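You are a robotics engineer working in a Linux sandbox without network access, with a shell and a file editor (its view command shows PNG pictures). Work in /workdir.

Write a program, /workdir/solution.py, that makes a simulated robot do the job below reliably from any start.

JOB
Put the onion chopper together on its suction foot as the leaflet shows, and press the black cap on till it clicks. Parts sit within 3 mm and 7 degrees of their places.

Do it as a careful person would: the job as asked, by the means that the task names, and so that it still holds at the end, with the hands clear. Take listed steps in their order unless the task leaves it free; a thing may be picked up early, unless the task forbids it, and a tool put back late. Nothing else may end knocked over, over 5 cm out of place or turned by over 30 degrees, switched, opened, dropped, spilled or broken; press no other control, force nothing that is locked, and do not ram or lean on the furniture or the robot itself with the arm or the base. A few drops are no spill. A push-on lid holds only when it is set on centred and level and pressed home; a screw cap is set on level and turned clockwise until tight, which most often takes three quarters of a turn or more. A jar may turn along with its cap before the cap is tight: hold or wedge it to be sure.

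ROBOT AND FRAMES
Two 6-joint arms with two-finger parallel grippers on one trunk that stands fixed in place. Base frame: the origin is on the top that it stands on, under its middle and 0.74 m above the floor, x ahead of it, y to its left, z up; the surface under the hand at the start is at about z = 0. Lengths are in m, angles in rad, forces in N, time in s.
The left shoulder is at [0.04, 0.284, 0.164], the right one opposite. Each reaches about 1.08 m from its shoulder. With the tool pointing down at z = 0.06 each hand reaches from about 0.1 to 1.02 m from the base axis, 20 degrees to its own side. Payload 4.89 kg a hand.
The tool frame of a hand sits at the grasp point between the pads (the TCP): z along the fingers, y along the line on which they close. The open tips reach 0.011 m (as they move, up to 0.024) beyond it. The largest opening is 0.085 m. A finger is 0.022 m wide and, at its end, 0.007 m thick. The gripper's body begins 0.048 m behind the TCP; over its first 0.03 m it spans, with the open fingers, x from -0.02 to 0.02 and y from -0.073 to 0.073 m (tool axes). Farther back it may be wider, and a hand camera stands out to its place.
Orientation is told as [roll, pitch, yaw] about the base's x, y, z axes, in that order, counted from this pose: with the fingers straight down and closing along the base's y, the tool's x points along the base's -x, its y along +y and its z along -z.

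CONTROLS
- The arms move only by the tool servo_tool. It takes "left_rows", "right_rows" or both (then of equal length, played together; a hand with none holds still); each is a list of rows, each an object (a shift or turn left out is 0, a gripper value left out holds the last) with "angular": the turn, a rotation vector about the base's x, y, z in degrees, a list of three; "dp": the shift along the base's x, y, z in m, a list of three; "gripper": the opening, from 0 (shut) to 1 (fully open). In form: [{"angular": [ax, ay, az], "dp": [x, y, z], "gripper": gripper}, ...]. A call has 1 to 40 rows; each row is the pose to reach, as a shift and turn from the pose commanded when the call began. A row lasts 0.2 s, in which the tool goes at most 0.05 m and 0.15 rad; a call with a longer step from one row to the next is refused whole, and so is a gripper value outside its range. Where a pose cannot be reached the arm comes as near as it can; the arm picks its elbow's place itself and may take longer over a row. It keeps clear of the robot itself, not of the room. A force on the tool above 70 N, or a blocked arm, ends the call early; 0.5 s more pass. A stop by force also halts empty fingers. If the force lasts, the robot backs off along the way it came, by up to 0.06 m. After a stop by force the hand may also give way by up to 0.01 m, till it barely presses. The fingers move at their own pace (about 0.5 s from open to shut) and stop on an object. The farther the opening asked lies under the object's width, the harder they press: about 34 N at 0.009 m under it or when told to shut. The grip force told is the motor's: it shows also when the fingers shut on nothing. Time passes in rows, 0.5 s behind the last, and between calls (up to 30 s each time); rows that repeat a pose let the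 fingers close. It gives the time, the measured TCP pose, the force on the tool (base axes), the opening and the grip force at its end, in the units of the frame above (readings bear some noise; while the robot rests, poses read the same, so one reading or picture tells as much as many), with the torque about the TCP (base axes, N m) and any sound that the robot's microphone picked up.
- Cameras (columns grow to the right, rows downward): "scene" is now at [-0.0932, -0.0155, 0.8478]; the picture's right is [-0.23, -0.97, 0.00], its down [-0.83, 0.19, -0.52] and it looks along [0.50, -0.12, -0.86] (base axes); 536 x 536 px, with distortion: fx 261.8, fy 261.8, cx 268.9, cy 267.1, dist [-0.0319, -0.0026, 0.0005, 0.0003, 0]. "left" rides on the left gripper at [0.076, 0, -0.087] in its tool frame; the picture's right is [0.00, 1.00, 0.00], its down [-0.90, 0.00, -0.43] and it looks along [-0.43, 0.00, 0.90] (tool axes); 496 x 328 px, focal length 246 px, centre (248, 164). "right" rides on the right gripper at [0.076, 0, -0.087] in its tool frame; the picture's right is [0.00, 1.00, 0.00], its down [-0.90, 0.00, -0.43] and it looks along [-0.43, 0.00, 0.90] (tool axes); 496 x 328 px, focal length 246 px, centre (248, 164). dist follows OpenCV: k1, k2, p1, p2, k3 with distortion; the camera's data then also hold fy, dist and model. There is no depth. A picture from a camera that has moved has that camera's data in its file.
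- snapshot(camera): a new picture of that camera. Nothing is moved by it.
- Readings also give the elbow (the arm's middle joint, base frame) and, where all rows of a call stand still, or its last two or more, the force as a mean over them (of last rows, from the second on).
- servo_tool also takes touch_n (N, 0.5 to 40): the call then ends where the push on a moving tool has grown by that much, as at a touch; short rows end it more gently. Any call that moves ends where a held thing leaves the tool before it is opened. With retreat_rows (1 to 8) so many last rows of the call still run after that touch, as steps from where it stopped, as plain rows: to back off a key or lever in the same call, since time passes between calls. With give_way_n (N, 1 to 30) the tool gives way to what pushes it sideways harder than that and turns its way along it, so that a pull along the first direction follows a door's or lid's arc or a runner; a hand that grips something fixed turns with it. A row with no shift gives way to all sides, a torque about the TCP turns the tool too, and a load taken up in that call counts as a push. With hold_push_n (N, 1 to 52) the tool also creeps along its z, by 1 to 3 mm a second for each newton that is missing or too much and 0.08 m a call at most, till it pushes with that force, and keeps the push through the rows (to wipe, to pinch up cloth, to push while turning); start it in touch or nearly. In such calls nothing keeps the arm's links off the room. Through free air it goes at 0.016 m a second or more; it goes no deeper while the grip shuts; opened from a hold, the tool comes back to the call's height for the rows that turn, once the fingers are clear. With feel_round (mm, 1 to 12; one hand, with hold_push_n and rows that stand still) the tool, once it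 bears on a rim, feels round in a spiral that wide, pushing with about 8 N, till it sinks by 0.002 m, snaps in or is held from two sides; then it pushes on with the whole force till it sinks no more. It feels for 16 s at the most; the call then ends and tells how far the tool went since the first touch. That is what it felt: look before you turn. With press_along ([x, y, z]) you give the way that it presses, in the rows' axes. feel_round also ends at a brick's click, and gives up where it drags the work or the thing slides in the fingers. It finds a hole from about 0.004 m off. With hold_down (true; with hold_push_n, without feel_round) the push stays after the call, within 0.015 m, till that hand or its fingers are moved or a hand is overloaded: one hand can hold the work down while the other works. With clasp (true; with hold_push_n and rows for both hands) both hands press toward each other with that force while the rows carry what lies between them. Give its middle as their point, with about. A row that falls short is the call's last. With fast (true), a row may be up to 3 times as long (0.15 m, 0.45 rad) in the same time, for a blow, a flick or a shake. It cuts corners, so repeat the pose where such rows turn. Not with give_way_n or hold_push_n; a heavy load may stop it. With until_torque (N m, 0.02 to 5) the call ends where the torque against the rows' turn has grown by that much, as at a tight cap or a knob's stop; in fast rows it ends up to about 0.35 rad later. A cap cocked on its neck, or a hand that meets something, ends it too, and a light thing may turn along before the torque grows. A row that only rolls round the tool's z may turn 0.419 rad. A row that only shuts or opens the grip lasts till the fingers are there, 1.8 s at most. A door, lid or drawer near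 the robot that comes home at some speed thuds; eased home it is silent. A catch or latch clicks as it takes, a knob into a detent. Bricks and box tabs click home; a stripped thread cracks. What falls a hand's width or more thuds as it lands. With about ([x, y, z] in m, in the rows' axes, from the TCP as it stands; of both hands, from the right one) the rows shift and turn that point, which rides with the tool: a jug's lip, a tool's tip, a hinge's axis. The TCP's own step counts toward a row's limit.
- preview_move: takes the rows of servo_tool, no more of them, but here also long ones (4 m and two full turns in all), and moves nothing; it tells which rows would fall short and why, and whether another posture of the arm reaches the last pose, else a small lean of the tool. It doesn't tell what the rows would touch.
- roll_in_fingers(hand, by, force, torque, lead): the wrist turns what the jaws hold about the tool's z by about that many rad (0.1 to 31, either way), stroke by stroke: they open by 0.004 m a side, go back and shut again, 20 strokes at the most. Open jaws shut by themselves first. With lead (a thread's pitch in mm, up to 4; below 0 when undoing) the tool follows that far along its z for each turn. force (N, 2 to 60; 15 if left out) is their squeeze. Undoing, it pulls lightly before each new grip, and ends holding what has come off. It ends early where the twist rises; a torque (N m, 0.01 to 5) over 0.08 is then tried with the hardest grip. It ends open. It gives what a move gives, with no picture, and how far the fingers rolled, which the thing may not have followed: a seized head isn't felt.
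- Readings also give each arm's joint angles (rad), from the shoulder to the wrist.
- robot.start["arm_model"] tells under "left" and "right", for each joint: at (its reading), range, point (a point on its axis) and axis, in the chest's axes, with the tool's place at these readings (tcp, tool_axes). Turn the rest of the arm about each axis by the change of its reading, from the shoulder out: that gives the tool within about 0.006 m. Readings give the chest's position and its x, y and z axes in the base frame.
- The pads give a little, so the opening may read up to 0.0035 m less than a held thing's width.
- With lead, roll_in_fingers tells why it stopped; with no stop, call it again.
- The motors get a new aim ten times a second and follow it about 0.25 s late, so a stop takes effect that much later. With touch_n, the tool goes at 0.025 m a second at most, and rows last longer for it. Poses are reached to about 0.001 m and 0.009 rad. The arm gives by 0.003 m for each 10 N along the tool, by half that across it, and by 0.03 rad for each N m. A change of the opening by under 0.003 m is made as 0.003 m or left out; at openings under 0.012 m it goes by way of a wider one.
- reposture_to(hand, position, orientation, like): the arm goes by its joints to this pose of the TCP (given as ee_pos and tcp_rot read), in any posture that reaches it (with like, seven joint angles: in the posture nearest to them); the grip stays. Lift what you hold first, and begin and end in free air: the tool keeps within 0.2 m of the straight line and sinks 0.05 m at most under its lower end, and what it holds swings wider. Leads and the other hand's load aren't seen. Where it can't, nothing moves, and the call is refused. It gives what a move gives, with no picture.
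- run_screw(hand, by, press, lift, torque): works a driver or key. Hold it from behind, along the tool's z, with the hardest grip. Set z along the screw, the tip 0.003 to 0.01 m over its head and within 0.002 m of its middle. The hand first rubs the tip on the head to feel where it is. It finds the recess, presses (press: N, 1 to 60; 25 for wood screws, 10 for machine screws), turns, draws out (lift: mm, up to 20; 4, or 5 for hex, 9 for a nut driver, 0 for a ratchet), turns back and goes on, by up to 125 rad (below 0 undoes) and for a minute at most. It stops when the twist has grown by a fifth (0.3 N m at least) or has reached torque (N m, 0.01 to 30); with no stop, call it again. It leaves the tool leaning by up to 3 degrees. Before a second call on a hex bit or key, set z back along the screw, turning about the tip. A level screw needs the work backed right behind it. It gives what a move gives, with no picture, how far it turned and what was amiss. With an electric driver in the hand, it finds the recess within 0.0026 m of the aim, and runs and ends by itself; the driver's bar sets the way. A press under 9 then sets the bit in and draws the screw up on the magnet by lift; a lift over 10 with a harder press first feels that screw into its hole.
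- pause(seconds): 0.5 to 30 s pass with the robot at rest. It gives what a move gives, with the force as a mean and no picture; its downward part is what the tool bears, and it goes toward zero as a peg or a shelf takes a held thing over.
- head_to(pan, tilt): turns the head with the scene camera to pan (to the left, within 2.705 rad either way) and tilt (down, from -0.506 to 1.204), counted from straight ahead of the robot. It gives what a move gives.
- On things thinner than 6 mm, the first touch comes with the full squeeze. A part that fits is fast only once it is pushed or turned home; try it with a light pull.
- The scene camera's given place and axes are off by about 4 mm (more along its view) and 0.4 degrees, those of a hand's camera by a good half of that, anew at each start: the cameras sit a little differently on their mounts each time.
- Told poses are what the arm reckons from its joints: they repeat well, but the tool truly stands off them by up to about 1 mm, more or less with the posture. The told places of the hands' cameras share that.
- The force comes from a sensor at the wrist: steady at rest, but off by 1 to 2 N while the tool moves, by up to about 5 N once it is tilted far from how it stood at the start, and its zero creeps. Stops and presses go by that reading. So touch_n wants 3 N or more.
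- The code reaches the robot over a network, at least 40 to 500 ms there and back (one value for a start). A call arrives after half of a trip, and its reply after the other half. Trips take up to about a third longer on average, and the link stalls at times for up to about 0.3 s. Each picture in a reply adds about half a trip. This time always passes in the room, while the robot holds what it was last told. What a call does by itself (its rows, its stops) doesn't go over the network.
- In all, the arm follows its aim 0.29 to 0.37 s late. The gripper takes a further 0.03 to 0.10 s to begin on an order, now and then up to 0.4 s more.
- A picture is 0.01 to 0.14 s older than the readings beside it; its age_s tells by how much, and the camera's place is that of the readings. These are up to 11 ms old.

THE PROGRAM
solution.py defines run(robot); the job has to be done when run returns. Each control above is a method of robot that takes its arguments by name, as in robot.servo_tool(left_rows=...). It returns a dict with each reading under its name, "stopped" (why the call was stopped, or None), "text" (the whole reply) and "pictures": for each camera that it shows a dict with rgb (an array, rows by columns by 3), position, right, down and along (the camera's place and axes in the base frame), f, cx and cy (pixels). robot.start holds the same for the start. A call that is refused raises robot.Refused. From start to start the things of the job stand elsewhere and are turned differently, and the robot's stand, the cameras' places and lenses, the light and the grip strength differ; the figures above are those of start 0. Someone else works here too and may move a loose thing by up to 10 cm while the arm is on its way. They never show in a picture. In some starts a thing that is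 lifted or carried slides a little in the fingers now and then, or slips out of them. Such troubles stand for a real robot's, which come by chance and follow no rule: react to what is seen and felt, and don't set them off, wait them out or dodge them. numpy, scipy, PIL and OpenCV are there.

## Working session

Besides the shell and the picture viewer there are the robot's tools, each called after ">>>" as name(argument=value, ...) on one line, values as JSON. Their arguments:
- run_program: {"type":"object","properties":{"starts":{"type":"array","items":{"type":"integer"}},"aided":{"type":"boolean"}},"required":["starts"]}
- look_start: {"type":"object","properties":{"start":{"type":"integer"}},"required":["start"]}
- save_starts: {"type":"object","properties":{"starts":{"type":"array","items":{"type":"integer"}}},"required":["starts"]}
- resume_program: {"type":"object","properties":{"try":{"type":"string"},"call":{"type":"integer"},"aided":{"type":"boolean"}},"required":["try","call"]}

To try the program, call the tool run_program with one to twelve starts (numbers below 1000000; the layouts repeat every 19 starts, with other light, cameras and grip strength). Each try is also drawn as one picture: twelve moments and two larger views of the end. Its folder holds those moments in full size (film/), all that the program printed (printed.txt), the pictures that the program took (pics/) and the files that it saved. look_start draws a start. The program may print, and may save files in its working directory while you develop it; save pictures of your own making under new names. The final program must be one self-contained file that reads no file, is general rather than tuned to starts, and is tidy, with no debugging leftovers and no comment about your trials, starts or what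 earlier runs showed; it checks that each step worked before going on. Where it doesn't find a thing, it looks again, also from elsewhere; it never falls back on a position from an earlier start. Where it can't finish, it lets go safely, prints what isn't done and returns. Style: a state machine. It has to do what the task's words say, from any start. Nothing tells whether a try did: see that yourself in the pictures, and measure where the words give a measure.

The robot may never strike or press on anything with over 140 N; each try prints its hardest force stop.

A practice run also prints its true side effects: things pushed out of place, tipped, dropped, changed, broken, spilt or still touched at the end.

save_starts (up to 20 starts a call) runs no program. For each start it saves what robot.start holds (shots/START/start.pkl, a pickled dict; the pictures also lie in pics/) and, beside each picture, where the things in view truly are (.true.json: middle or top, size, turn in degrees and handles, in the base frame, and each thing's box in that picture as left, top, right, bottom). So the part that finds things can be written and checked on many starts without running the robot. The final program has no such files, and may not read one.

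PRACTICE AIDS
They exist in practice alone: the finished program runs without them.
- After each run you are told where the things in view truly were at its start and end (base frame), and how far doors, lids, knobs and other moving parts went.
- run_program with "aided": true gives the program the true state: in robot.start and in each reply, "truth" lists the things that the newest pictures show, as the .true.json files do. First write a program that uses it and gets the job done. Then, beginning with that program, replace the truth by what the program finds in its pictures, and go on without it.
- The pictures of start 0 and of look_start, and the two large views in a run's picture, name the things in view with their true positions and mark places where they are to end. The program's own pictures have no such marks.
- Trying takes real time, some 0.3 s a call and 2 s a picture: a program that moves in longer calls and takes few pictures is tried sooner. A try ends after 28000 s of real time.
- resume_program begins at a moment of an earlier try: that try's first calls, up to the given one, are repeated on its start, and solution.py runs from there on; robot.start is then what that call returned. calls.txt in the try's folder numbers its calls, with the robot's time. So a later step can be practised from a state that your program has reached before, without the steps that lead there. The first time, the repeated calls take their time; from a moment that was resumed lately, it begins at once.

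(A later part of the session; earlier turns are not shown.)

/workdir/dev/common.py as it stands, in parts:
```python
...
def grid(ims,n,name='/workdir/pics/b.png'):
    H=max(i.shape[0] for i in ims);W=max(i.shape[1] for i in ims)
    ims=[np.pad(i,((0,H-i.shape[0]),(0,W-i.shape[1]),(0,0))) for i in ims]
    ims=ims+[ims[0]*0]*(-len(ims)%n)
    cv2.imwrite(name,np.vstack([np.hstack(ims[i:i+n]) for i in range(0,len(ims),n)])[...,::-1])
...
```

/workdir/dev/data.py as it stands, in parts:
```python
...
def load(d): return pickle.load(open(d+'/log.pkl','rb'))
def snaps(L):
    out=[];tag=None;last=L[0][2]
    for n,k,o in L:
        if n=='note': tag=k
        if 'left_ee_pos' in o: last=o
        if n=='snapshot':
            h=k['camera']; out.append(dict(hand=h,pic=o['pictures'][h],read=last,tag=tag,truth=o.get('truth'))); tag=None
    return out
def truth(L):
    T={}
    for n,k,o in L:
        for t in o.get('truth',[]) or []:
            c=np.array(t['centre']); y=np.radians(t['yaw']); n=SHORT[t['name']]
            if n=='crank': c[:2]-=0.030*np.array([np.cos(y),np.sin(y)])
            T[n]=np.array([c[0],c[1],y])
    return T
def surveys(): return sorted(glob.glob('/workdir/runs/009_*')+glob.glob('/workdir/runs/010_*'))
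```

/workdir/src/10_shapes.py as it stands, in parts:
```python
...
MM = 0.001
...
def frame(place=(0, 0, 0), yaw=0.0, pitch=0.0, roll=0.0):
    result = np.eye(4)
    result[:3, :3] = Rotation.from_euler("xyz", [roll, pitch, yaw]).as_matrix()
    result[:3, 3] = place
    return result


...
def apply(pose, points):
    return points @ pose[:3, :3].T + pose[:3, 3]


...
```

```bash
cd /workdir; ls; ls src dev runs; wc -l src/*.py dev/*.py; cat src/10_shapes.py
```

```text
dev
pics
runs
shots
solution.py
src
start0
dev:
col.py
common.py
data.py
lib0.py
mot0.py
rec.py
rect.py
sol.py
t1.py
t2.py
t3.py

runs:
002_start1
003_start0
004_start0
005_start0
006_start0
007_start0
008_start0
008_start10
008_start6
009_start19
009_start20
009_start21
009_start22
009_start23
009_start24
009_start25
009_start26
009_start27
009_start28
010_start29
010_start30
010_start31
010_start32
010_start33
010_start34
010_start35
010_start36
010_start37
011_start14
011_start7

src:
10_shapes.py
20_vision.py
30_find.py
40_fit.py
  119 src/10_shapes.py
  164 src/20_vision.py
  121 src/30_find.py
  120 src/40_fit.py
   24 dev/col.py
   24 dev/common.py
   20 dev/data.py
   35 dev/lib0.py
   40 dev/mot0.py
   15 dev/rec.py
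   31 dev/rect.py
  524 dev/sol.py
   10 dev/t1.py
   20 dev/t2.py
   22 dev/t3.py
 1289 total
"""Assembles the onion chopper on its suction foot.

The hand cameras find each part by its colour and outline. A state machine then takes the parts in
the leaflet's order: look, grip, carry, thread on, check. Lengths are in m, angles in rad.
"""
from dataclasses import dataclass, field
from functools import cached_property

import cv2
import numpy as np
from scipy.spatial.transform import Rotation

MM = 0.001
UP = np.array([0.0, 0.0, 1.0])
HANDS = ("left", "right")
SIDE = {"left": 1, "right": -1}


# ---------------------------------------------------------------------------------------------
# Frames: 4 x 4 matrices
# ---------------------------------------------------------------------------------------------

def frame(place=(0, 0, 0), yaw=0.0, pitch=0.0, roll=0.0):
    result = np.eye(4)
    result[:3, :3] = Rotation.from_euler("xyz", [roll, pitch, yaw]).as_matrix()
    result[:3, 3] = place
    return result


def moved(pose, step):
    """The pose shifted by step[:3] and turned about its origin by the rotation vector step[3:]."""
    result = pose.copy()
    result[:3, 3] += step[:3]
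    if len(step) > 3:
        result[:3, :3] = cv2.Rodrigues(np.array(step[3:], float))[0] @ pose[:3, :3]
    return result


def apply(pose, points):
    return points @ pose[:3, :3].T + pose[:3, 3]


def yaw_of(pose):
    return np.arctan2(pose[1, 0], pose[0, 0])


def lean_of(pose):
    return np.arccos(np.clip(pose[2, 2], -1, 1))


def wrap(angle, period=2 * np.pi):
    return (angle + period / 2) % period - period / 2


FINGERS_DOWN = np.diag([-1.0, 1.0, -1.0, 1.0])


def tool_frame(aim):
    """The tool's frame for an aim: x, y, z, roll, pitch and yaw as the robot tells them."""
    return frame(aim[:3], aim[5], aim[4], aim[3]) @ FINGERS_DOWN


# ---------------------------------------------------------------------------------------------
# Shapes: every thing is a few convex pieces, given in mm from the middle of its underside
# ---------------------------------------------------------------------------------------------

def lathe(*profile, x=0.0, sides=48):
    """Corners of a round piece with these (radius, height) pairs."""
    turn = np.arange(sides) * 2 * np.pi / sides
    return MM * np.vstack([np.c_[x + r * np.cos(turn), r * np.sin(turn), np.full(sides, z)]
                           for r, z in profile])


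def square(*profile):
    """Corners of a square piece with these (half width, height) pairs."""
    return MM * np.array([(a * w, b * w, z) for w, z in profile for a in (-1, 1) for b in (-1, 1)])


def slab(half_width, *outline):
    """Corners of a plate with this (x, z) outline."""
    return MM * np.array([(x, y, z) for x, z in outline for y in (-half_width, half_width)])


@dataclass
class Shape:
    colour: str
    pieces: list
    rims: list = field(default_factory=list)    # (radius, height) of sharp round edges on top
    period: float = 0.0                         # it looks the same after this turn; 0 if round
    dark: list = field(default_factory=list)    # black pieces of a coloured thing


def paddle(colour):
    blade = [(13, 0.5), (44.5, 0.5), (46.5, 2.5), (46.5, 8), (44, 10), (13, 8)]
    return Shape(colour, [lathe((14, 0), (14.5, 0.5), (14.5, 19.3), (13.8, 20)), slab(2, *blade),
                          slab(2, *[(-x, z) for x, z in blade])], period=np.pi)


SPINDLE_TIP = lathe((3.7, 115), (3.7, 122.5), (2.3, 124), sides=24)
KNOB_AT = 65
SHAPES = {
    "leaflet": Shape("paper", [slab(210, (-96, 0), (58, 266), (96, 0))], period=2 * np.pi),
    "foot": Shape("white", [lathe((68, 5), (66, 28))], dark=[lathe((75, 0), (73, 5))]),
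    "lid": Shape("white", [lathe((63, 7), (63, 11)), lathe((19, 11), (19, 30)),
                           lathe((52, 0), (55.5, 4), (55.5, 7))], rims=[(10.5, 30)]),
    "guard": Shape("yellow", [lathe((48, 0), (48, 3)), lathe((15.3, 3), (15.3, 14))],
                   rims=[(10.5, 14)]),
    "green": paddle("green"),
    "orange": paddle("orange"),
    "spacer": Shape("blue", [lathe((15.5, 0), (15.5, 14))], rims=[(10.5, 14)]),
    "crank": Shape("red", [lathe((14, 0), (14.5, 0.5), (14.5, 13.3), (13.8, 14)),
                           slab(9, (10, 0), (KNOB_AT, 0), (KNOB_AT, 7), (10, 7)),
                           lathe((9, 0), (9, 7), x=KNOB_AT, sides=24)], period=2 * np.pi,
                   dark=[lathe((9, 7), (9, 41), (6, 44), x=KNOB_AT, sides=24)]),
    "spindle": Shape("black", [lathe((18, 0), (18, 6)), square((7, 6), (7, 113), (5.7, 115)),
                               SPINDLE_TIP], period=np.pi / 2),
    "cap": Shape("black", [lathe((12, 0), (13, 1), (13, 13.5), (10.5, 16))]),
    "bowl": Shape("clear", [lathe((52.5, 0), (60, 80))], rims=[(60, 80)]),
}
```

```bash
cd /workdir; cat src/20_vision.py src/30_find.py
```

```text
# ---------------------------------------------------------------------------------------------
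# The robot's own outline
# ---------------------------------------------------------------------------------------------

ARM_BASE = {"left": np.array([0.06, 0.42]), "right": np.array([0.06, -0.42])}
FULL_OPENING = 0.085


def fingertip_reach(opening):
    """How far the tips stand beyond the TCP; the fingers swing on 57 mm links."""
    return np.sqrt(0.0572 ** 2 - (0.0376 - (FULL_OPENING - opening) / 2) ** 2) - 0.032


def finger_pieces(opening):
    """The fingers and the palm as convex pieces in the tool's frame."""
    y, z = opening / 2, fingertip_reach(opening)
    outlines = [(0.011, [(y, z), (y + 0.008, z), (y + 0.02, z - 0.036), (y, z - 0.038)]),
                (0.014, [(y + 0.002, z - 0.036), (y + 0.02, z - 0.03), (y + 0.033, z - 0.05),
                         (0.07, -0.09), (0.03, -0.09)]),
                (0.02, [(y + 0.002, z - 0.04), (y + 0.014, z - 0.046), (0.02, -0.08),
                        (0.006, -0.075)]),
                (0.02, [(0, -0.05), (0.03, -0.05), (0.03, -0.08), (0, -0.08)])]
    return [np.array([(x, side * a, b) for a, b in outline for x in (-half, half)])
            for half, outline in outlines for side in (-1, 1)]


def robot_pieces(reading):
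    """The camera's mast and each arm's base, shoulder and upper arm, in the base frame."""
    pieces = [lathe((50, 0), (50, 25), (35, 115)), slab(24, (-70, 60), (78, 60), (78, 118), (-70, 118)),
              slab(30, (-110, 60), (-25, 60), (-60, 500), (-140, 500))]
    ball = lathe((30, -60), (62, -30), (62, 30), (30, 60), sides=12)
    for hand in HANDS:
        base = np.r_[ARM_BASE[hand], 0]
        heading = -SIDE[hand] * reading[hand + "_joint angles"][0]
        inward = SIDE[hand] * np.array([np.sin(heading), -np.cos(heading), 0])
        shoulder, elbow = base + 0.164 * UP, np.array(reading[hand + "_elbow"])
        pieces += [lathe((78, 0), (78, 20), (62, 60), (62, 230), sides=24) + base,
                   np.vstack([ball + shoulder, ball + shoulder + 0.15 * inward]),
                   np.vstack([ball + shoulder + 0.137 * inward, ball + elbow + 0.13 * inward])]
    return pieces


# ---------------------------------------------------------------------------------------------
# Pictures
# ---------------------------------------------------------------------------------------------

TABLE = slab(760, (-130, 0), (780, 0))


def ramp(value, low, high):
    return np.clip((value - low) / (high - low), 0, 1)


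def colour_share(colour, red, blue, light):
    """How surely pixels have this colour, from their log tint and brightness against the wood."""
    pale = blue - red
    if colour == "green":
        return ramp(-red, 0.12, 0.32) * ramp(-blue - 0.3 * red, -0.08, 0.08) * ramp(blue - 2.5 * red, -0.1, 0.2)
    if colour == "orange":
        return ramp(-pale, 0.13, 0.33) * ramp(red, 0.0, 0.1) * ramp(-blue, -0.03, 0.08)
    if colour == "yellow":
        return ramp(-blue, 0.15, 0.45) * ramp(-red, -0.08, 0.0) * ramp(-blue + 1.5 * red, -0.1, 0.1)
    if colour == "blue":
        return ramp(pale, 0.6, 0.85) * ramp(blue, 0.2, 0.35)
    if colour == "red":
        return ramp(red, 0.1, 0.35) * ramp(blue, -0.12, 0.0)
    if colour == "white":
        return ramp(pale, 0.22, 0.42) * ramp(light, -0.35, -0.05) * ramp(-pale, -0.9, -0.7)
    if colour == "black":
        return ramp(pale, 0.1, 0.26) * ramp(-light, 0.05, 0.35) * ramp(blue, 0.0, 0.1) * ramp(-pale, -0.95, -0.75)
    if colour == "paper":
        return ramp(np.hypot(red, blue), 0.1, 0.22)
    return ramp(pale, -0.1, 0.4)


class View:
    """A picture of a hand's camera, with the tool's pose and the pixels that nothing hides."""

    def __init__(self, picture, hand, reading, mount):
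        self.hand, self.mount = hand, mount
        self.tool = tool_frame(np.r_[reading[hand + "_ee_pos"], reading[hand + "_tcp_rot"]])
        self.told = np.eye(4)
        self.told[:3] = np.c_[picture["right"], picture["down"], picture["along"], picture["position"]]
        self.focal = picture["f"]
        self.centre = np.array([picture["cx"], picture["cy"]]) - 0.5
        self.rgb = cv2.GaussianBlur(picture["rgb"].astype(np.float32), (0, 0), 0.6)
        self.size = self.rgb.shape[:2]
        fingers = [apply(self.tool, piece) for piece in finger_pieces(reading[hand + "_grip_width"])]
        self.clear = ~self.cover(fingers + robot_pieces(reading), 3)
        log = np.log(self.rgb + 6)
        tint = np.dstack([log[..., 0] - log[..., 1], log[..., 2] - log[..., 1], log.mean(2)])
        wood = self.clear & (abs(tint[..., 0] - 0.3) < 0.17) & (abs(tint[..., 1] + 0.38) < 0.2)
        self.tint = tint - np.median(tint[wood if wood.sum() > 500 else self.clear], axis=0)
        self.shares = {}

    @cached_property
    def table(self):
        """The pixels within the outline of the wooden top."""
        wood = self.clear & self.cover([TABLE]) & (np.hypot(self.tint[..., 0], self.tint[..., 1]) < 0.09)
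        _, labels, boxes, _ = cv2.connectedComponentsWithStats(np.uint8(~grown(~wood, 2)))
        large = np.isin(labels, 1 + np.nonzero(boxes[1:, 4] > 0.2 * boxes[1:, 4].max(initial=0))[0])
        mask = np.zeros(self.size, np.uint8)
        if large.any():
            cv2.fillConvexPoly(mask, cv2.convexHull(np.int32(np.argwhere(large)[:, ::-1])), 1)
        return grown(mask, 4)

    @property
    def camera(self):
        return self.told @ self.mount

    def share(self, colour):
        if colour not in self.shares:
            self.shares[colour] = colour_share(colour, *self.tint.transpose(2, 0, 1))
        return self.shares[colour]

    def project(self, points, camera=None):
        camera = self.camera if camera is None else camera
        local = (points - camera[:3, 3]) @ camera[:3, :3]
        return self.centre + self.focal * local[..., :2] / np.maximum(local[..., 2:], 0.01)

    def point_at(self, pixel, height):
        """Where the pixel's ray comes down to this height."""
        camera = self.camera
        ray = camera[:3, :3] @ np.r_[(pixel - self.centre) / self.focal, 1]
        return camera[:3, 3] + ray * (height - camera[2, 3]) / min(ray[2], -0.05)

    def cover(self, pieces, margin=0, corner=(0, 0), size=None):
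        """The pixels that these convex pieces cover, within a window of the picture."""
        mask = np.zeros(size or self.size, np.uint8)
        camera = self.camera
        for piece in pieces:
            piece = in_front(piece, camera)
            if len(piece):
                pixels = np.clip(self.project(piece, camera) - corner, -20000, 20000)
                cv2.fillConvexPoly(mask, cv2.convexHull(np.int32(pixels * 16)), 1, shift=4)
        return grown(mask, margin)

    def read(self, image, pixels):
        pixels = np.float32(pixels)
        return cv2.remap(image, pixels[..., 0], pixels[..., 1], cv2.INTER_LINEAR)


def in_front(piece, camera):
    """The part of a convex piece that lies in front of the camera."""
    depth = (piece - camera[:3, 3]) @ camera[:3, 2] - 0.015
    if depth.min() >= 0:
        return piece
    front, back = depth > 0, depth <= 0
    share = depth[front, None] / (depth[front, None] - depth[back])
    cut = piece[front, None] + share[..., None] * (piece[back] - piece[front, None])
    return np.vstack([piece[front], cut.reshape(-1, 3)])


def grown(mask, margin):
    if margin:
        disc = cv2.getStructuringElement(cv2.MORPH_ELLIPSE, (2 * margin + 1,) * 2)
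        mask = cv2.dilate(np.uint8(mask), disc)
    return mask > 0


def placed(shape, pose, dark=True):
    return [apply(pose, piece) for piece in shape.pieces + (shape.dark if dark else [])]


# ---------------------------------------------------------------------------------------------
# Finding a thing: match its drawn shape against the pixels of its colour
# ---------------------------------------------------------------------------------------------

class Search:
    """The evidence that one picture holds for one shape; 0 where the picture is blocked."""

    def __init__(self, view, shape, others):
        self.view, self.shape = view, shape
        field_of_search = view.cover([TABLE]) if shape.colour == "paper" else view.table
        self.open = view.clear & field_of_search & ~view.cover(others, 2)
        self.evidence = np.float32((view.share(shape.colour) - 0.5) * self.open)

    def stencil(self, pose):
        """Weights that sum to +1 inside the shape and -1 on a band round it, and their corner."""
        pixels = self.view.project(np.vstack(placed(self.shape, pose)))
        band = int(np.clip(0.07 * np.ptp(pixels, axis=0).min() + 1, 2, 6))
        corner = np.int32(np.maximum(pixels.min(0) - band - 2, -250))
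        width, height = np.int32(np.minimum(pixels.max(0) + band + 3, 750)) - corner
        if min(width, height) < 5:
            return None
        window = dict(corner=corner, size=(height, width))
        black = self.view.cover([apply(pose, piece) for piece in self.shape.dark], **window)
        body = self.view.cover(placed(self.shape, pose, dark=False), **window)
        if self.shape.colour == "red":
            body &= ~black
        if body.sum() < 12:
            return None
        edge = body & grown(~body, band + 1)
        around = grown(body, band) & ~body
        weights = (body / body.sum() + edge / max(edge.sum(), 1)) / 2 - around / max(around.sum(), 1)
        return np.float32(weights), corner

    def slide(self, pose, reach):
        """The best match within so many pixels, and the pose moved there."""
        stencil = self.stencil(pose)
        if stencil is None:
            return 0.0, pose
        weights, corner = stencil
        window = crop(self.evidence, corner - reach, np.array(weights.shape[::-1]) + 2 * reach)
        _, score, _, best = cv2.minMaxLoc(cv2.matchTemplate(window, weights, cv2.TM_CCORR))
        middle = np.vstack(placed(self.shape, pose)).mean(0)
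        pixel = self.view.project(middle) + best - reach
        return score, moved(pose, self.view.point_at(pixel, middle[2]) - middle)

    def rate(self, pose):
        """The contrast between the shape and its surround, and how much of both the picture shows."""
        stencil = self.stencil(pose)
        if stencil is None:
            return 0.0, 0.0
        weights, corner = stencil
        size = weights.shape[::-1]
        seen, sums = weights * crop(np.float32(self.open), corner, size), weights * crop(self.evidence, corner, size)
        inside, outside = seen[weights > 0].sum(), -seen[weights < 0].sum()
        if min(inside, outside) < 0.2:
            return 0.0, 0.0
        return sums[weights > 0].sum() / inside + sums[weights < 0].sum() / outside, inside * outside

    def candidates(self, rests):
        """The best matches among these resting poses, tried on every tile that has the colour."""
        tile, found = 56, []
        middle = np.vstack(self.shape.pieces).mean(0)
        least = -0.2 if self.shape.colour == "clear" else 0.0
        for top in range(0, self.view.size[0], tile):
            for left in range(0, self.view.size[1], tile):
                window = np.s_[top:top + tile, left:left + tile]
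                rows, columns = np.nonzero((self.evidence[window] > least) & self.open[window])
                if len(rows) < 12:
                    continue
                pixel = np.array([left + columns.mean(), top + rows.mean()])
                tries = []
                for rest in rests:
                    point = apply(rest, middle)
                    tries.append(self.slide(moved(rest, self.view.point_at(pixel, point[2]) - point), 40))
                found += sorted(tries, key=lambda match: -match[0])[:2]
        best = sorted(found, key=lambda match: -match[0])[:6]
        return [self.slide(self.slide(pose, 20)[1], 8)[1] for score, pose in best if score > 0.1]


def crop(image, corner, size):
    shift = np.float32([[1, 0, -corner[0]], [0, 1, -corner[1]]])
    return cv2.warpAffine(image, shift, (int(size[0]), int(size[1])), flags=cv2.INTER_NEAREST)


def match(searches, pose):
    """How well a pose fits in all pictures together: 1 at best, about 0 on bare wood."""
    contrast, shown = np.transpose([search.rate(pose) for search in searches])
    return contrast @ shown / (shown.sum() + 0.2)


def climb(searches, pose, turns):
    """Moves a pose over the table, and turns it, while the match grows."""
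    score = match(searches, pose)
    size = np.ptp(np.vstack(searches[0].shape.pieces), axis=0).max()
    for step in (0.008, 0.004, 0.002, 0.001):
        steps = [(step, 0, 0), (0, step, 0)] + [(0, 0, 0, 0, 0, 2 * step / size)] * turns
        for _ in range(12):
            tries = [moved(pose, sign * np.array(way)) for way in steps for sign in (-1, 1)]
            scores = [match(searches, other) for other in tries]
            if max(scores) <= score:
                break
            score, pose = max(scores), tries[int(np.argmax(scores))]
    return score, pose


def upright_rests(name):
    if name == "leaflet":
        return [frame(yaw=yaw) for yaw in np.arange(-0.6, 0.61, 0.15)]
    period = SHAPES[name].period
    return [frame(yaw=yaw) for yaw in np.arange(0, period or 0.1, np.pi / 12 if period > 2 else 0.4)]


def find(name, views, others, rests=None):
    """The best match for a thing and its pose; others are pieces that are known to be elsewhere."""
    searches = [Search(view, SHAPES[name], others) for view in views]
    poses = [pose for search in searches for pose in search.candidates(rests or upright_rests(name))]
    poses.sort(key=lambda pose: -match(searches, pose))
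    results = [climb(searches, pose, SHAPES[name].period > 0) for pose in poses[:2]]
    return max(results, key=lambda result: result[0], default=(0.0, None))
```

```bash
cd /workdir; cat src/40_fit.py; cat dev/common.py dev/data.py dev/t3.py dev/rec.py dev/mot0.py
```

```text
# ---------------------------------------------------------------------------------------------
# Measuring a thing: fit its outline to the edges in the pictures
# ---------------------------------------------------------------------------------------------

def outline(view, shape, pose, others):
    """Points of the shape's outline and rims that the view shows, their image normals, and kinds."""
    pieces = shape.pieces + shape.dark
    loops = []
    for number, piece in enumerate(pieces):
        pixels = view.project(apply(pose, piece))
        loops.append((piece[cv2.convexHull(np.float32(pixels), returnPoints=False)[:, 0]], number))
    loops += [(lathe(rim), -1) for rim in shape.rims]
    blocked = np.float32(~view.clear | view.cover(others, 2))
    blocked[[0, -1]] = blocked[:, [0, -1]] = 1
    result = []
    for loop, number in loops:
        loop = np.vstack([loop, loop[:1]])
        run = np.r_[0, np.linalg.norm(np.diff(view.project(apply(pose, loop)), axis=0), axis=1).cumsum()]
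        at = np.linspace(0, run[-1], int(np.clip(run[-1] / 2, 12, 400)), endpoint=False)
        points = np.transpose([np.interp(at, run, loop[:, axis]) for axis in range(3)])
        pixels = view.project(apply(pose, points))
        along = np.roll(pixels, -1, 0) - np.roll(pixels, 1, 0)
        normals = np.c_[along[:, 1], -along[:, 0]] / np.linalg.norm(along, axis=1, keepdims=True).clip(1e-6)
        normals *= np.sign(np.sum(normals * (pixels - pixels.mean(0))))
        hidden = blocked
        if number >= 0:
            rest = [apply(pose, piece) for other, piece in enumerate(pieces) if other != number]
            hidden = np.maximum(blocked, view.cover(rest))
        shown = (view.read(hidden, (pixels + 1.5 * normals)[None])[0] < 0.3) & (view.read(blocked, pixels[None])[0] < 0.3)
        shown &= (pixels > 3).all(1) & (pixels < np.array(view.size[::-1]) - 4).all(1)
        kind = 0 if number < 0 else 1 if number < len(shape.pieces) else 2
        result.append((points[shown], normals[shown], np.full(shown.sum(), kind)))
    return [np.concatenate(column) for column in zip(*result)]


def edges(view, shape, pose, others, reach):
    """Outline points, their image normals, and the edge found within so many pixels of each."""
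    points, normals, kinds = outline(view, shape, pose, others)
    if not len(points):
        return points, normals, normals, np.zeros(0)
    pixels = view.project(apply(pose, points))
    offsets = np.arange(-reach - 1, reach + 1.01, 0.5)
    lines = pixels[:, None] + offsets[:, None] * normals[:, None]
    aside = normals[:, None, ::-1] * [1, -1]

    def slope(image):
        profile = np.mean([view.read(image, lines + k * aside) for k in (-1, 0, 1)], axis=0)
        return profile[:, 2:] - profile[:, :-2]

    strength = np.linalg.norm(slope(view.rgb), axis=2)
    offsets = offsets[1:-1]
    if reach > 2:
        fall = np.where(kinds[:, None] == 2, -slope(view.share("black")), -slope(view.share(shape.colour)))
        strength = np.where(kinds[:, None] > 0, np.sqrt(strength * 80 * fall.clip(0.002)), strength)
    peak = 1 + np.argmax((strength * np.exp(-0.5 * (offsets / (1.5 * reach)) ** 2))[:, 1:-1], axis=1)
    before, top, after = [strength[np.arange(len(peak)), peak + k] for k in (-1, 0, 1)]
    fine = 0.5 * (after - before) / np.maximum(2 * top - before - after, 1e-6)
    found = pixels + (offsets[peak] + 0.5 * fine.clip(-1, 1))[:, None] * normals
    return points, normals, found, ramp(top, 1.5, 7) * (abs(fine) < 1.5)


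def solve(residuals, weights, spread, start, scale):
    """Robust least squares; spread is how far each unknown is expected to lie from zero."""
    free = np.nonzero(spread)[0]
    unknowns = start.copy()
    for _ in range(4):
        errors = residuals(unknowns)
        slopes = np.transpose([(residuals(unknowns + 1e-5 * np.eye(len(start))[k]) - errors) / 1e-5
                               for k in free])
        weighted = slopes.T * weights / (1 + (errors / scale) ** 2) ** 2
        stiffness = 1 / spread[free] ** 2
        unknowns[free] -= np.linalg.solve(weighted @ slopes + np.diag(stiffness),
                                          weighted @ errors + stiffness * unknowns[free])
    return unknowns


def misses(view, pose, found, camera=None):
    points, normals, pixels, _ = found
    return np.sum((view.project(apply(pose, points), camera) - pixels) * normals, axis=1)


def fit(views, shape, guess, spread, others=(), reaches=(7, 4, 2, 1.5), axes=np.eye(3)):
    """Refines a pose by shifts and turns along these axes; also gives the share of edges that agree."""
    def pose_for(unknowns):
        return moved(guess, np.r_[axes @ unknowns[:3], axes @ unknowns[3:]])

    unknowns = np.zeros(6)
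    for reach in reaches:
        found = [edges(view, shape, pose_for(unknowns), others, reach) for view in views]
        weights = np.concatenate([each[3] for each in found])
        if len(weights) < 12:
            return guess, 0.0

        def residuals(unknowns):
            return np.concatenate([misses(view, pose_for(unknowns), each) for view, each in zip(views, found)])

        unknowns = solve(residuals, weights, np.array(spread, float), unknowns, 0.3 + 0.4 * reach)
    return pose_for(unknowns), np.mean(weights * (abs(residuals(unknowns)) < 0.9))


def calibrate(views, shape, guess, others):
    """Finds how one camera sits on its mount, and where a round fixed thing stands in its views."""
    unknowns = np.zeros(8)
    for reach in (7, 4, 2, 1.5):
        for view in views:
            view.mount = moved(np.eye(4), unknowns[:6])
        found = [edges(view, shape, moved(guess, [*unknowns[6:], 0]), others, reach) for view in views]

        def residuals(unknowns):
            mount, pose = moved(np.eye(4), unknowns[:6]), moved(guess, [*unknowns[6:], 0])
            return np.concatenate([misses(view, pose, each, view.told @ mount)
                                   for view, each in zip(views, found)])

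        weights = np.concatenate([each[3] for each in found])
        unknowns = solve(residuals, weights, np.array([0.003] * 3 + [0.004] * 3 + [0.02] * 2),
                         unknowns, 0.3 + 0.4 * reach)
    agreement = np.mean(weights * (abs(residuals(unknowns)) < 0.9))
    return moved(np.eye(4), unknowns[:6]), moved(guess, [*unknowns[6:], 0]), agreement
import sys,glob,types,pickle
sys.path.insert(0,'/workdir/dev')
from data import *
def build(files=None):
    src=''.join(open(f).read() for f in sorted(glob.glob('/workdir/src/*.py')))
    open('/workdir/dev/sol.py','w').write(src)
build()
from sol import *
import sol
def view(s,mount=None):
    h=s['hand']; r=s['read']
    return View(s['pic'],h,r,np.eye(4) if mount is None else mount)
def up(v,k=2): return cv2.resize(np.clip(v.rgb,0,255).astype(np.uint8),None,fx=k,fy=k,interpolation=cv2.INTER_CUBIC)
def draw(v,im,pieces,k=2,col=(0,255,255)):
    for p in pieces:
        px=(v.project(p)+0.5)*k-0.5
        cv2.polylines(im,[cv2.convexHull(np.int32(np.clip(px,-4000,4000)*16))],True,col,1,cv2.LINE_AA,4)
def grid(ims,n,name='/workdir/pics/b.png'):
    H=max(i.shape[0] for i in ims);W=max(i.shape[1] for i in ims)
    ims=[np.pad(i,((0,H-i.shape[0]),(0,W-i.shape[1]),(0,0))) for i in ims]
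    ims=ims+[ims[0]*0]*(-len(ims)%n)
    cv2.imwrite(name,np.vstack([np.hstack(ims[i:i+n]) for i in range(0,len(ims),n)])[...,::-1])
def old(run):
    return [dict(hand=h,pic=p,read=r,tag=t) for t,h,p,r in pickle.load(open(f'/workdir/runs/{run}/log.pkl','rb'))]
import pickle,glob,numpy as np
SHORT={'crank chopper bowl':'bowl','square spindle':'spindle','green paddle':'green','spacer ring':'spacer','orange paddle':'orange','splash guard':'guard','crank chopper lid':'lid','crank':'crank','spindle cap':'cap','leaflet':'leaflet'}
def load(d): return pickle.load(open(d+'/log.pkl','rb'))
def snaps(L):
    out=[];tag=None;last=L[0][2]
    for n,k,o in L:
        if n=='note': tag=k
        if 'left_ee_pos' in o: last=o
        if n=='snapshot':
            h=k['camera']; out.append(dict(hand=h,pic=o['pictures'][h],read=last,tag=tag,truth=o.get('truth'))); tag=None
    return out
def truth(L):
    T={}
    for n,k,o in L:
        for t in o.get('truth',[]) or []:
            c=np.array(t['centre']); y=np.radians(t['yaw']); n=SHORT[t['name']]
            if n=='crank': c[:2]-=0.030*np.array([np.cos(y),np.sin(y)])
            T[n]=np.array([c[0],c[1],y])
    return T
def surveys(): return sorted(glob.glob('/workdir/runs/009_*')+glob.glob('/workdir/runs/010_*'))
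from common import *
import time
def one(d):
    L=load(d);T=truth(L);V=[view(s) for s in snaps(L)[:6]]
    others=[];out=d[-2:]+' ';t0=time.time();P={}
    for n in SHAPES:
        sc,p=find(n,V,others)
        if p is None: out+=f'{n} NONE | '; continue
        others+=placed(SHAPES[n],p); P[n]=p
        if n in T:
            e=np.linalg.norm(p[:2,3]-T[n][:2])*1000; per=SHAPES[n].period
            ey=np.degrees(wrap(yaw_of(p)-T[n][2]-(np.pi/2 if n=='leaflet' else 0),per)) if per else 0
            out+=f'{n[:3]} {sc:.2f} {e:.0f}'+(f' {ey:.0f}' if per else '')+(f'!!!{p[:2,3].round(2)}' if e>8 else '')+'|'
        else: out+=f'{n[:3]} {sc:.2f} {p[0,3]:.2f},{p[1,3]:.2f}|'
    return out if '!!!' in out or 'NONE' in out or len(sys.argv)>1 else d[-2:]+' ok'
    return out+f'{time.time()-t0:.0f}s'
if __name__=='__main__':
    from multiprocessing import Pool
    cv2.setNumThreads(1)
    D=surveys()
    if len(sys.argv)>1: D=[d for d in D if d[-2:] in sys.argv[1:]]
    for o in Pool(2).imap(one,D): print(o,flush=True)


# ---- development recorder ----
class _Rec:
    def __init__(s, robot):
        s._r = robot; s.start = robot.start; s.Refused = robot.Refused; s.log = [('start', {}, robot.start)]
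    def note(s, tag, **k): s.log.append(('note', dict(k, tag=tag), {}))
    def __getattr__(s, n):
        f = getattr(s._r, n)
        def g(**k):
            o = f(**k); s.log.append((n, k, o)); return o
        return g
    def save(s):
        import pickle
        pickle.dump(s.log, open('log.pkl', 'wb'))
import numpy as np, cv2, time
from scipy.spatial.transform import Rotation as Rot
R0=np.diag([-1.,1,-1])
def rot(rpy): return Rot.from_euler('xyz',rpy).as_matrix()@R0
BASE={'left':np.array([0.06,0.42]),'right':np.array([0.06,-0.42])}
SG={'left':1,'right':-1}
def wrap(a): return (a+np.pi)%(2*np.pi)-np.pi
def heading(h,p):
    d=np.array(p[:2])-BASE[h]; return np.arctan2(d[1],d[0])+SG[h]*np.arcsin(min(1,0.133/np.linalg.norm(d)))
class M:
    def __init__(s,r): s.r=r; s.last=r.start; s.cmd={h:s.meas(h) for h in BASE}
    def meas(s,h):
        q=np.r_[s.last[h+'_ee_pos'],s.last[h+'_tcp_rot']]; hd=heading(h,q); q[5]=hd+wrap(q[5]-hd); return q
    def go(s,h,q,g=None,line=False,step=0.045,hold=1,**k):
        q=np.array(q,float); a=s.cmd[h].copy(); hd=heading(h,q); q[5]=hd+wrap(q[5]-hd)
        def pol(q): d=q[:2]-BASE[h]; return np.r_[np.linalg.norm(d),np.arctan2(d[1],d[0]),q[2:]]
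        for n in range(1,400):
            t=np.linspace(0,1,n+1)[:,None]
            if line: Q=a+(q-a)*t
            else:
                Q=pol(a)+(pol(q)-pol(a))*t; Q[:,:2]=BASE[h]+Q[:,:1]*np.c_[np.cos(Q[:,1]),np.sin(Q[:,1])]
            D=np.diff(Q,axis=0)
            if np.linalg.norm(D[:,:3],axis=1).max()<=step and np.abs(D[:,3:]).sum(1).max()<=0.145: break
        Q=list(Q[1:])+[q]*hold
        while Q:
            C,Q=Q[:20],Q[20:]; a=s.cmd[h]
            rows=[{'dp':(c[:3]-a[:3]).tolist(),'angular':np.degrees(Rot.from_matrix(rot(c[3:])@rot(a[3:]).T).as_rotvec()).tolist()} for c in C]
            if g is not None:
                for r in rows: r['gripper']=g
            o=s.r.servo_tool(**{h+'_rows':rows},**k); s.last=o
            m=s.meas(h)
            if o['stopped'] or np.linalg.norm(m[:3]-C[-1][:3])>0.004:
                print('STOP',h,o['stopped'],m.round(4),C[-1].round(4)); s.cmd[h]=m; return o
            s.cmd[h]=C[-1].copy()
        return o
    def snap(s,h,tag):
        s.r.note(tag,cmd=s.cmd[h].copy()); o=s.r.snapshot(camera=h); return o
    def cam(s,h,tgt,dist,yaw,pitch):
        R=rot([0,pitch,yaw]); c=np.array(tgt)-dist*(R@[-0.4307,0,0.9025])
        return np.r_[c-R@[0.076,0,-0.087],0,pitch,yaw]
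```

```bash
cd /workdir; tail -80 solution.py; ls runs/011_start7 runs/011_start7/pics | head -80; cat runs/011_start7/printed.txt | head -30
```

```text
SG={'left':1,'right':-1}
def heading(h,p):
    d=np.array(p[:2])-BASE[h]; return np.arctan2(d[1],d[0])+SG[h]*np.arcsin(min(1,0.133/np.linalg.norm(d)))
class M:
    def __init__(s,r): s.r=r; s.last=r.start; s.cmd={h:s.meas(h) for h in BASE}
    def meas(s,h):
        q=np.r_[s.last[h+'_ee_pos'],s.last[h+'_tcp_rot']]; hd=heading(h,q); q[5]=hd+wrap(q[5]-hd); return q
    def go(s,h,q,g=None,line=False,step=0.045,hold=1,**k):
        q=np.array(q,float); a=s.cmd[h].copy(); hd=heading(h,q); q[5]=hd+wrap(q[5]-hd)
        def pol(q): d=q[:2]-BASE[h]; return np.r_[np.linalg.norm(d),np.arctan2(d[1],d[0]),q[2:]]
        for n in range(1,400):
            t=np.linspace(0,1,n+1)[:,None]
            if line: Q=a+(q-a)*t
            else:
                Q=pol(a)+(pol(q)-pol(a))*t; Q[:,:2]=BASE[h]+Q[:,:1]*np.c_[np.cos(Q[:,1]),np.sin(Q[:,1])]
            D=np.diff(Q,axis=0)
            if np.linalg.norm(D[:,:3],axis=1).max()<=step and np.abs(D[:,3:]).sum(1).max()<=0.145: break
        Q=list(Q[1:])+[q]*hold
        while Q:
            C,Q=Q[:20],Q[20:]; a=s.cmd[h]
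            rows=[{'dp':(c[:3]-a[:3]).tolist(),'angular':np.degrees(Rot.from_matrix(rot(c[3:])@rot(a[3:]).T).as_rotvec()).tolist()} for c in C]
            if g is not None:
                for r in rows: r['gripper']=g
            o=s.r.servo_tool(**{h+'_rows':rows},**k); s.last=o
            m=s.meas(h)
            if o['stopped'] or np.linalg.norm(m[:3]-C[-1][:3])>0.004:
                print('STOP',h,o['stopped'],m.round(4),C[-1].round(4)); s.cmd[h]=m; return o
            s.cmd[h]=C[-1].copy()
        return o
    def snap(s,h,tag):
        s.r.note(tag,cmd=s.cmd[h].copy()); o=s.r.snapshot(camera=h); return o
    def cam(s,h,tgt,dist,yaw,pitch):
        R=rot([0,pitch,yaw]); c=np.array(tgt)-dist*(R@[-0.4307,0,0.9025])
        return np.r_[c-R@[0.076,0,-0.087],0,pitch,yaw]


# ---- development recorder ----
class _Rec:
    def __init__(s, robot):
        s._r = robot; s.start = robot.start; s.Refused = robot.Refused; s.log = [('start', {}, robot.start)]
    def note(s, tag, **k): s.log.append(('note', dict(k, tag=tag), {}))
    def __getattr__(s, n):
        f = getattr(s._r, n)
        def g(**k):
            o = f(**k); s.log.append((n, k, o)); return o
        return g
    def save(s):
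        import pickle
        pickle.dump(s.log, open('log.pkl', 'wb'))
def run(robot):
    r=_Rec(robot); m=M(r); t0=time.time()
    for h in BASE:
        q=m.cmd[h].copy(); q[2]=0.36; m.go(h,q,g=1.0)
    def park(h):
        a=SG[h]*2.55; p=BASE[h]+0.40*np.array([np.cos(a),np.sin(a)]); o=m.go(h,[*p,0.36,0,0,heading(h,p)]); print(h,o[h+'_joint angles'])
    park('right'); foot=None
    T={t['name']:t for t in robot.start['truth']}
    for h in BASE:
        s=SG[h]
        if foot is None:
            m.go(h,[0.48,0.06,0.39,0,0.3,0]); o=m.snap(h,'survey'); v=View(o['pictures'][h],h,m.last,np.eye(4))
            lea=find('leaflet',[v],[])[1]
            sc,foot=find('foot',[v],placed(SHAPES['leaflet'],lea)); print(sc,foot[:3,3])
        F=foot[:3,3]+[0,0,0.02]; hd=heading(h,F)
        for yaw,pitch,d in [(-1.9,0.445,0.25),(-1.9,0,0.27),(-0.6,0,0.27),(-0.6,0.2,0.4),(0.6,0.445,0.25),(0.6,0,0.27),(1.9,0,0.27),(1.9,0.445,0.25)]:
            o=m.go(h,m.cam(h,F,d,hd+yaw,pitch)); m.snap(h,'cal'); print((m.meas(h)-m.cmd[h]).round(4))
        for n,t in T.items():
            c=np.array(t['centre'])
            if n=='leaflet' or (c[1]>0)!=(h=='left'): continue
            hd=heading(h,c); top=2*c[2]
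            for yaw,pitch in [(-0.8,0.1),(0.8,0.3)]:
                q=m.cam(h,[c[0],c[1],top],0.16+(0.03 if t['size'][1]>0.1 else 0),hd+yaw,pitch)
                if yaw<0: m.go(h,np.r_[q[:2],0.24,q[3:]])
                m.go(h,q); m.snap(h,n)
            m.go(h,np.r_[q[:2],0.24,q[3:]])
        if h=='left':
            m.go(h,m.cam(h,[0.02,0,0.08],0.27,-1.6,-0.5)); m.snap(h,'mast')
        park(h)
    r.snapshot(camera='scene')
    r.save()
runs/011_start7:
calls.txt
film
film.png
log.pkl
pics
printed.txt
solution.py

runs/011_start7/pics:
000_left.json
000_left.png
000_right.json
000_right.png
000_scene.json
000_scene.png
008_left.json
008_left.png
012_left.json
012_left.png
014_left.json
014_left.png
017_left.json
017_left.png
019_left.json
019_left.png
021_left.json
021_left.png
024_left.json
024_left.png
026_left.json
026_left.png
029_left.json
029_left.png
033_left.json
033_left.png
036_left.json
036_left.png
041_left.json
041_left.png
044_left.json
044_left.png
049_left.json
049_left.png
051_left.json
051_left.png
056_left.json
056_left.png
059_left.json
059_left.png
064_left.json
064_left.png
067_left.json
067_left.png
072_left.json
072_left.png
079_right.json
079_right.png
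082_right.json
082_right.png
084_right.json
084_right.png
086_right.json
086_right.png
089_right.json
089_right.png
091_right.json
091_right.png
093_right.json
093_right.png
096_right.json
096_right.png
101_right.json
101_right.png
103_right.json
103_right.png
108_right.json
108_right.png
110_right.json
110_right.png
right [-2.892, -0.269, 0.0, 1.766, 1.492, 1.573, -0.005]
0.73527116 [ 3.71119109e-01 -4.93737186e-02 -4.33680869e-17]
[-0.0005  0.0003 -0.0001  0.002   0.004   0.003 ]
[-0.0002  0.0003  0.0004  0.      0.002   0.003 ]
[-0.0004  0.0004 -0.0003  0.002   0.002   0.005 ]
[ 0.      0.0005  0.0001  0.     -0.003   0.003 ]
[-0.0003  0.0004 -0.0001  0.     -0.002  -0.002 ]
[ 0.      0.0003  0.0002  0.      0.003  -0.001 ]
[ 0.0002 -0.0001  0.      0.002   0.     -0.003 ]
[-0.     -0.0001  0.0004 -0.005  -0.002  -0.007 ]
left [-2.89, -0.267, 0.0, 1.766, 1.494, 1.571, -0.005]
[-0.0004  0.0003 -0.0002 -0.002   0.002  -0.002 ]
[-0.0004  0.0002  0.     -0.002   0.     -0.003 ]
[ 0.0003 -0.0002 -0.0005  0.     -0.002  -0.001 ]
[-0.0004 -0.0002 -0.0005 -0.002  -0.002  -0.001 ]
[-0.0003  0.0004  0.0001 -0.002  -0.002  -0.002 ]
[-0.0001 -0.0001 -0.0007 -0.005   0.     -0.002 ]
[-0.0001  0.0003 -0.0007  0.003  -0.004  -0.003 ]
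[ 0.0001  0.0002 -0.0001 -0.001  -0.002   0.002 ]
right [-2.892, -0.274, 0.0, 1.772, 1.499, 1.569, -0.007]
```

View /workdir/start0/pics/000_scene.png

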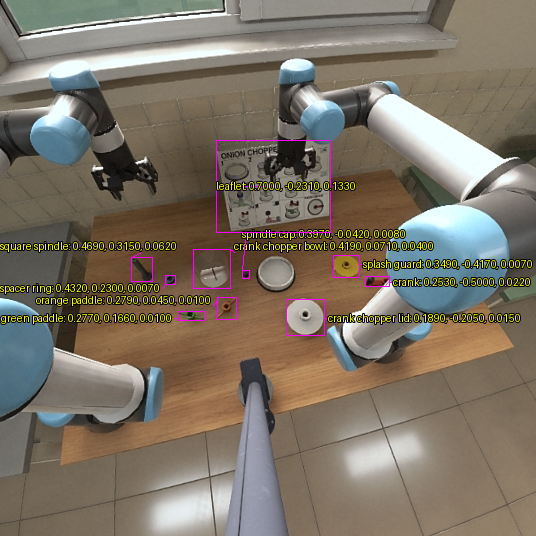

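```bash
cd /workdir; ls shots | head -30; ls shots/0 shots/0/pics; cat > dev/leaf.py <<'EOF'
from common import *
import json
ims=[]
for d in surveys():
    L=load(d); T=truth(L); S=snaps(L)
    x,y,yaw=T['leaflet']; P=frame((x,y,0),yaw+np.pi/2)
    W,H=420,300
    u,v=np.meshgrid(np.linspace(210,-210,W),np.linspace(1,0,H))
    pts=apply(P,MM*np.dstack([-96+154*v,u,266*v]).reshape(-1,3))
    best=None
    for s in S:
        p=s['pic']; R=np.c_[p['right'],p['down'],p['along']]; l=(pts-p['position'])@R
        xy=l[:,:2]/l[:,2:]
        if 'dist' in p and p['dist'] is not None:
            k=p['dist']; r2=(xy**2).sum(1,keepdims=True); xy=xy*(1+k[0]*r2+k[1]*r2**2)
        px=xy*p['f']+[p['cx']-0.5,p['cy']-0.5]
        h,w=p['rgb'].shape[:2]
        ok=((px[:,0]>0)&(px[:,0]<w)&(px[:,1]>0)&(px[:,1]<h)&(l[:,2]>0)).mean()
        if s['hand']=='scene':
            im=cv2.remap(p['rgb'],np.float32(px[:,0].reshape(H,W)),np.float32(px[:,1].reshape(H,W)),cv2.INTER_CUBIC)
            best=im
    im=cv2.resize(best,(378,270)); cv2.putText(im,d[-2:],(330,20),0,0.7,(255,0,0),2); ims.append(im)
grid(ims,5)
EOF
python3 dev/leaf.py
```

```text
0
1
10
11
12
13
14
15
16
17
18
2
3
4
5
6
7
8
9
shots/0:
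pics
start.pkl

shots/0/pics:
000_left.json
000_left.png
000_left.true.json
000_right.json
000_right.png
000_right.true.json
000_scene.json
000_scene.png
000_scene.true.json
```

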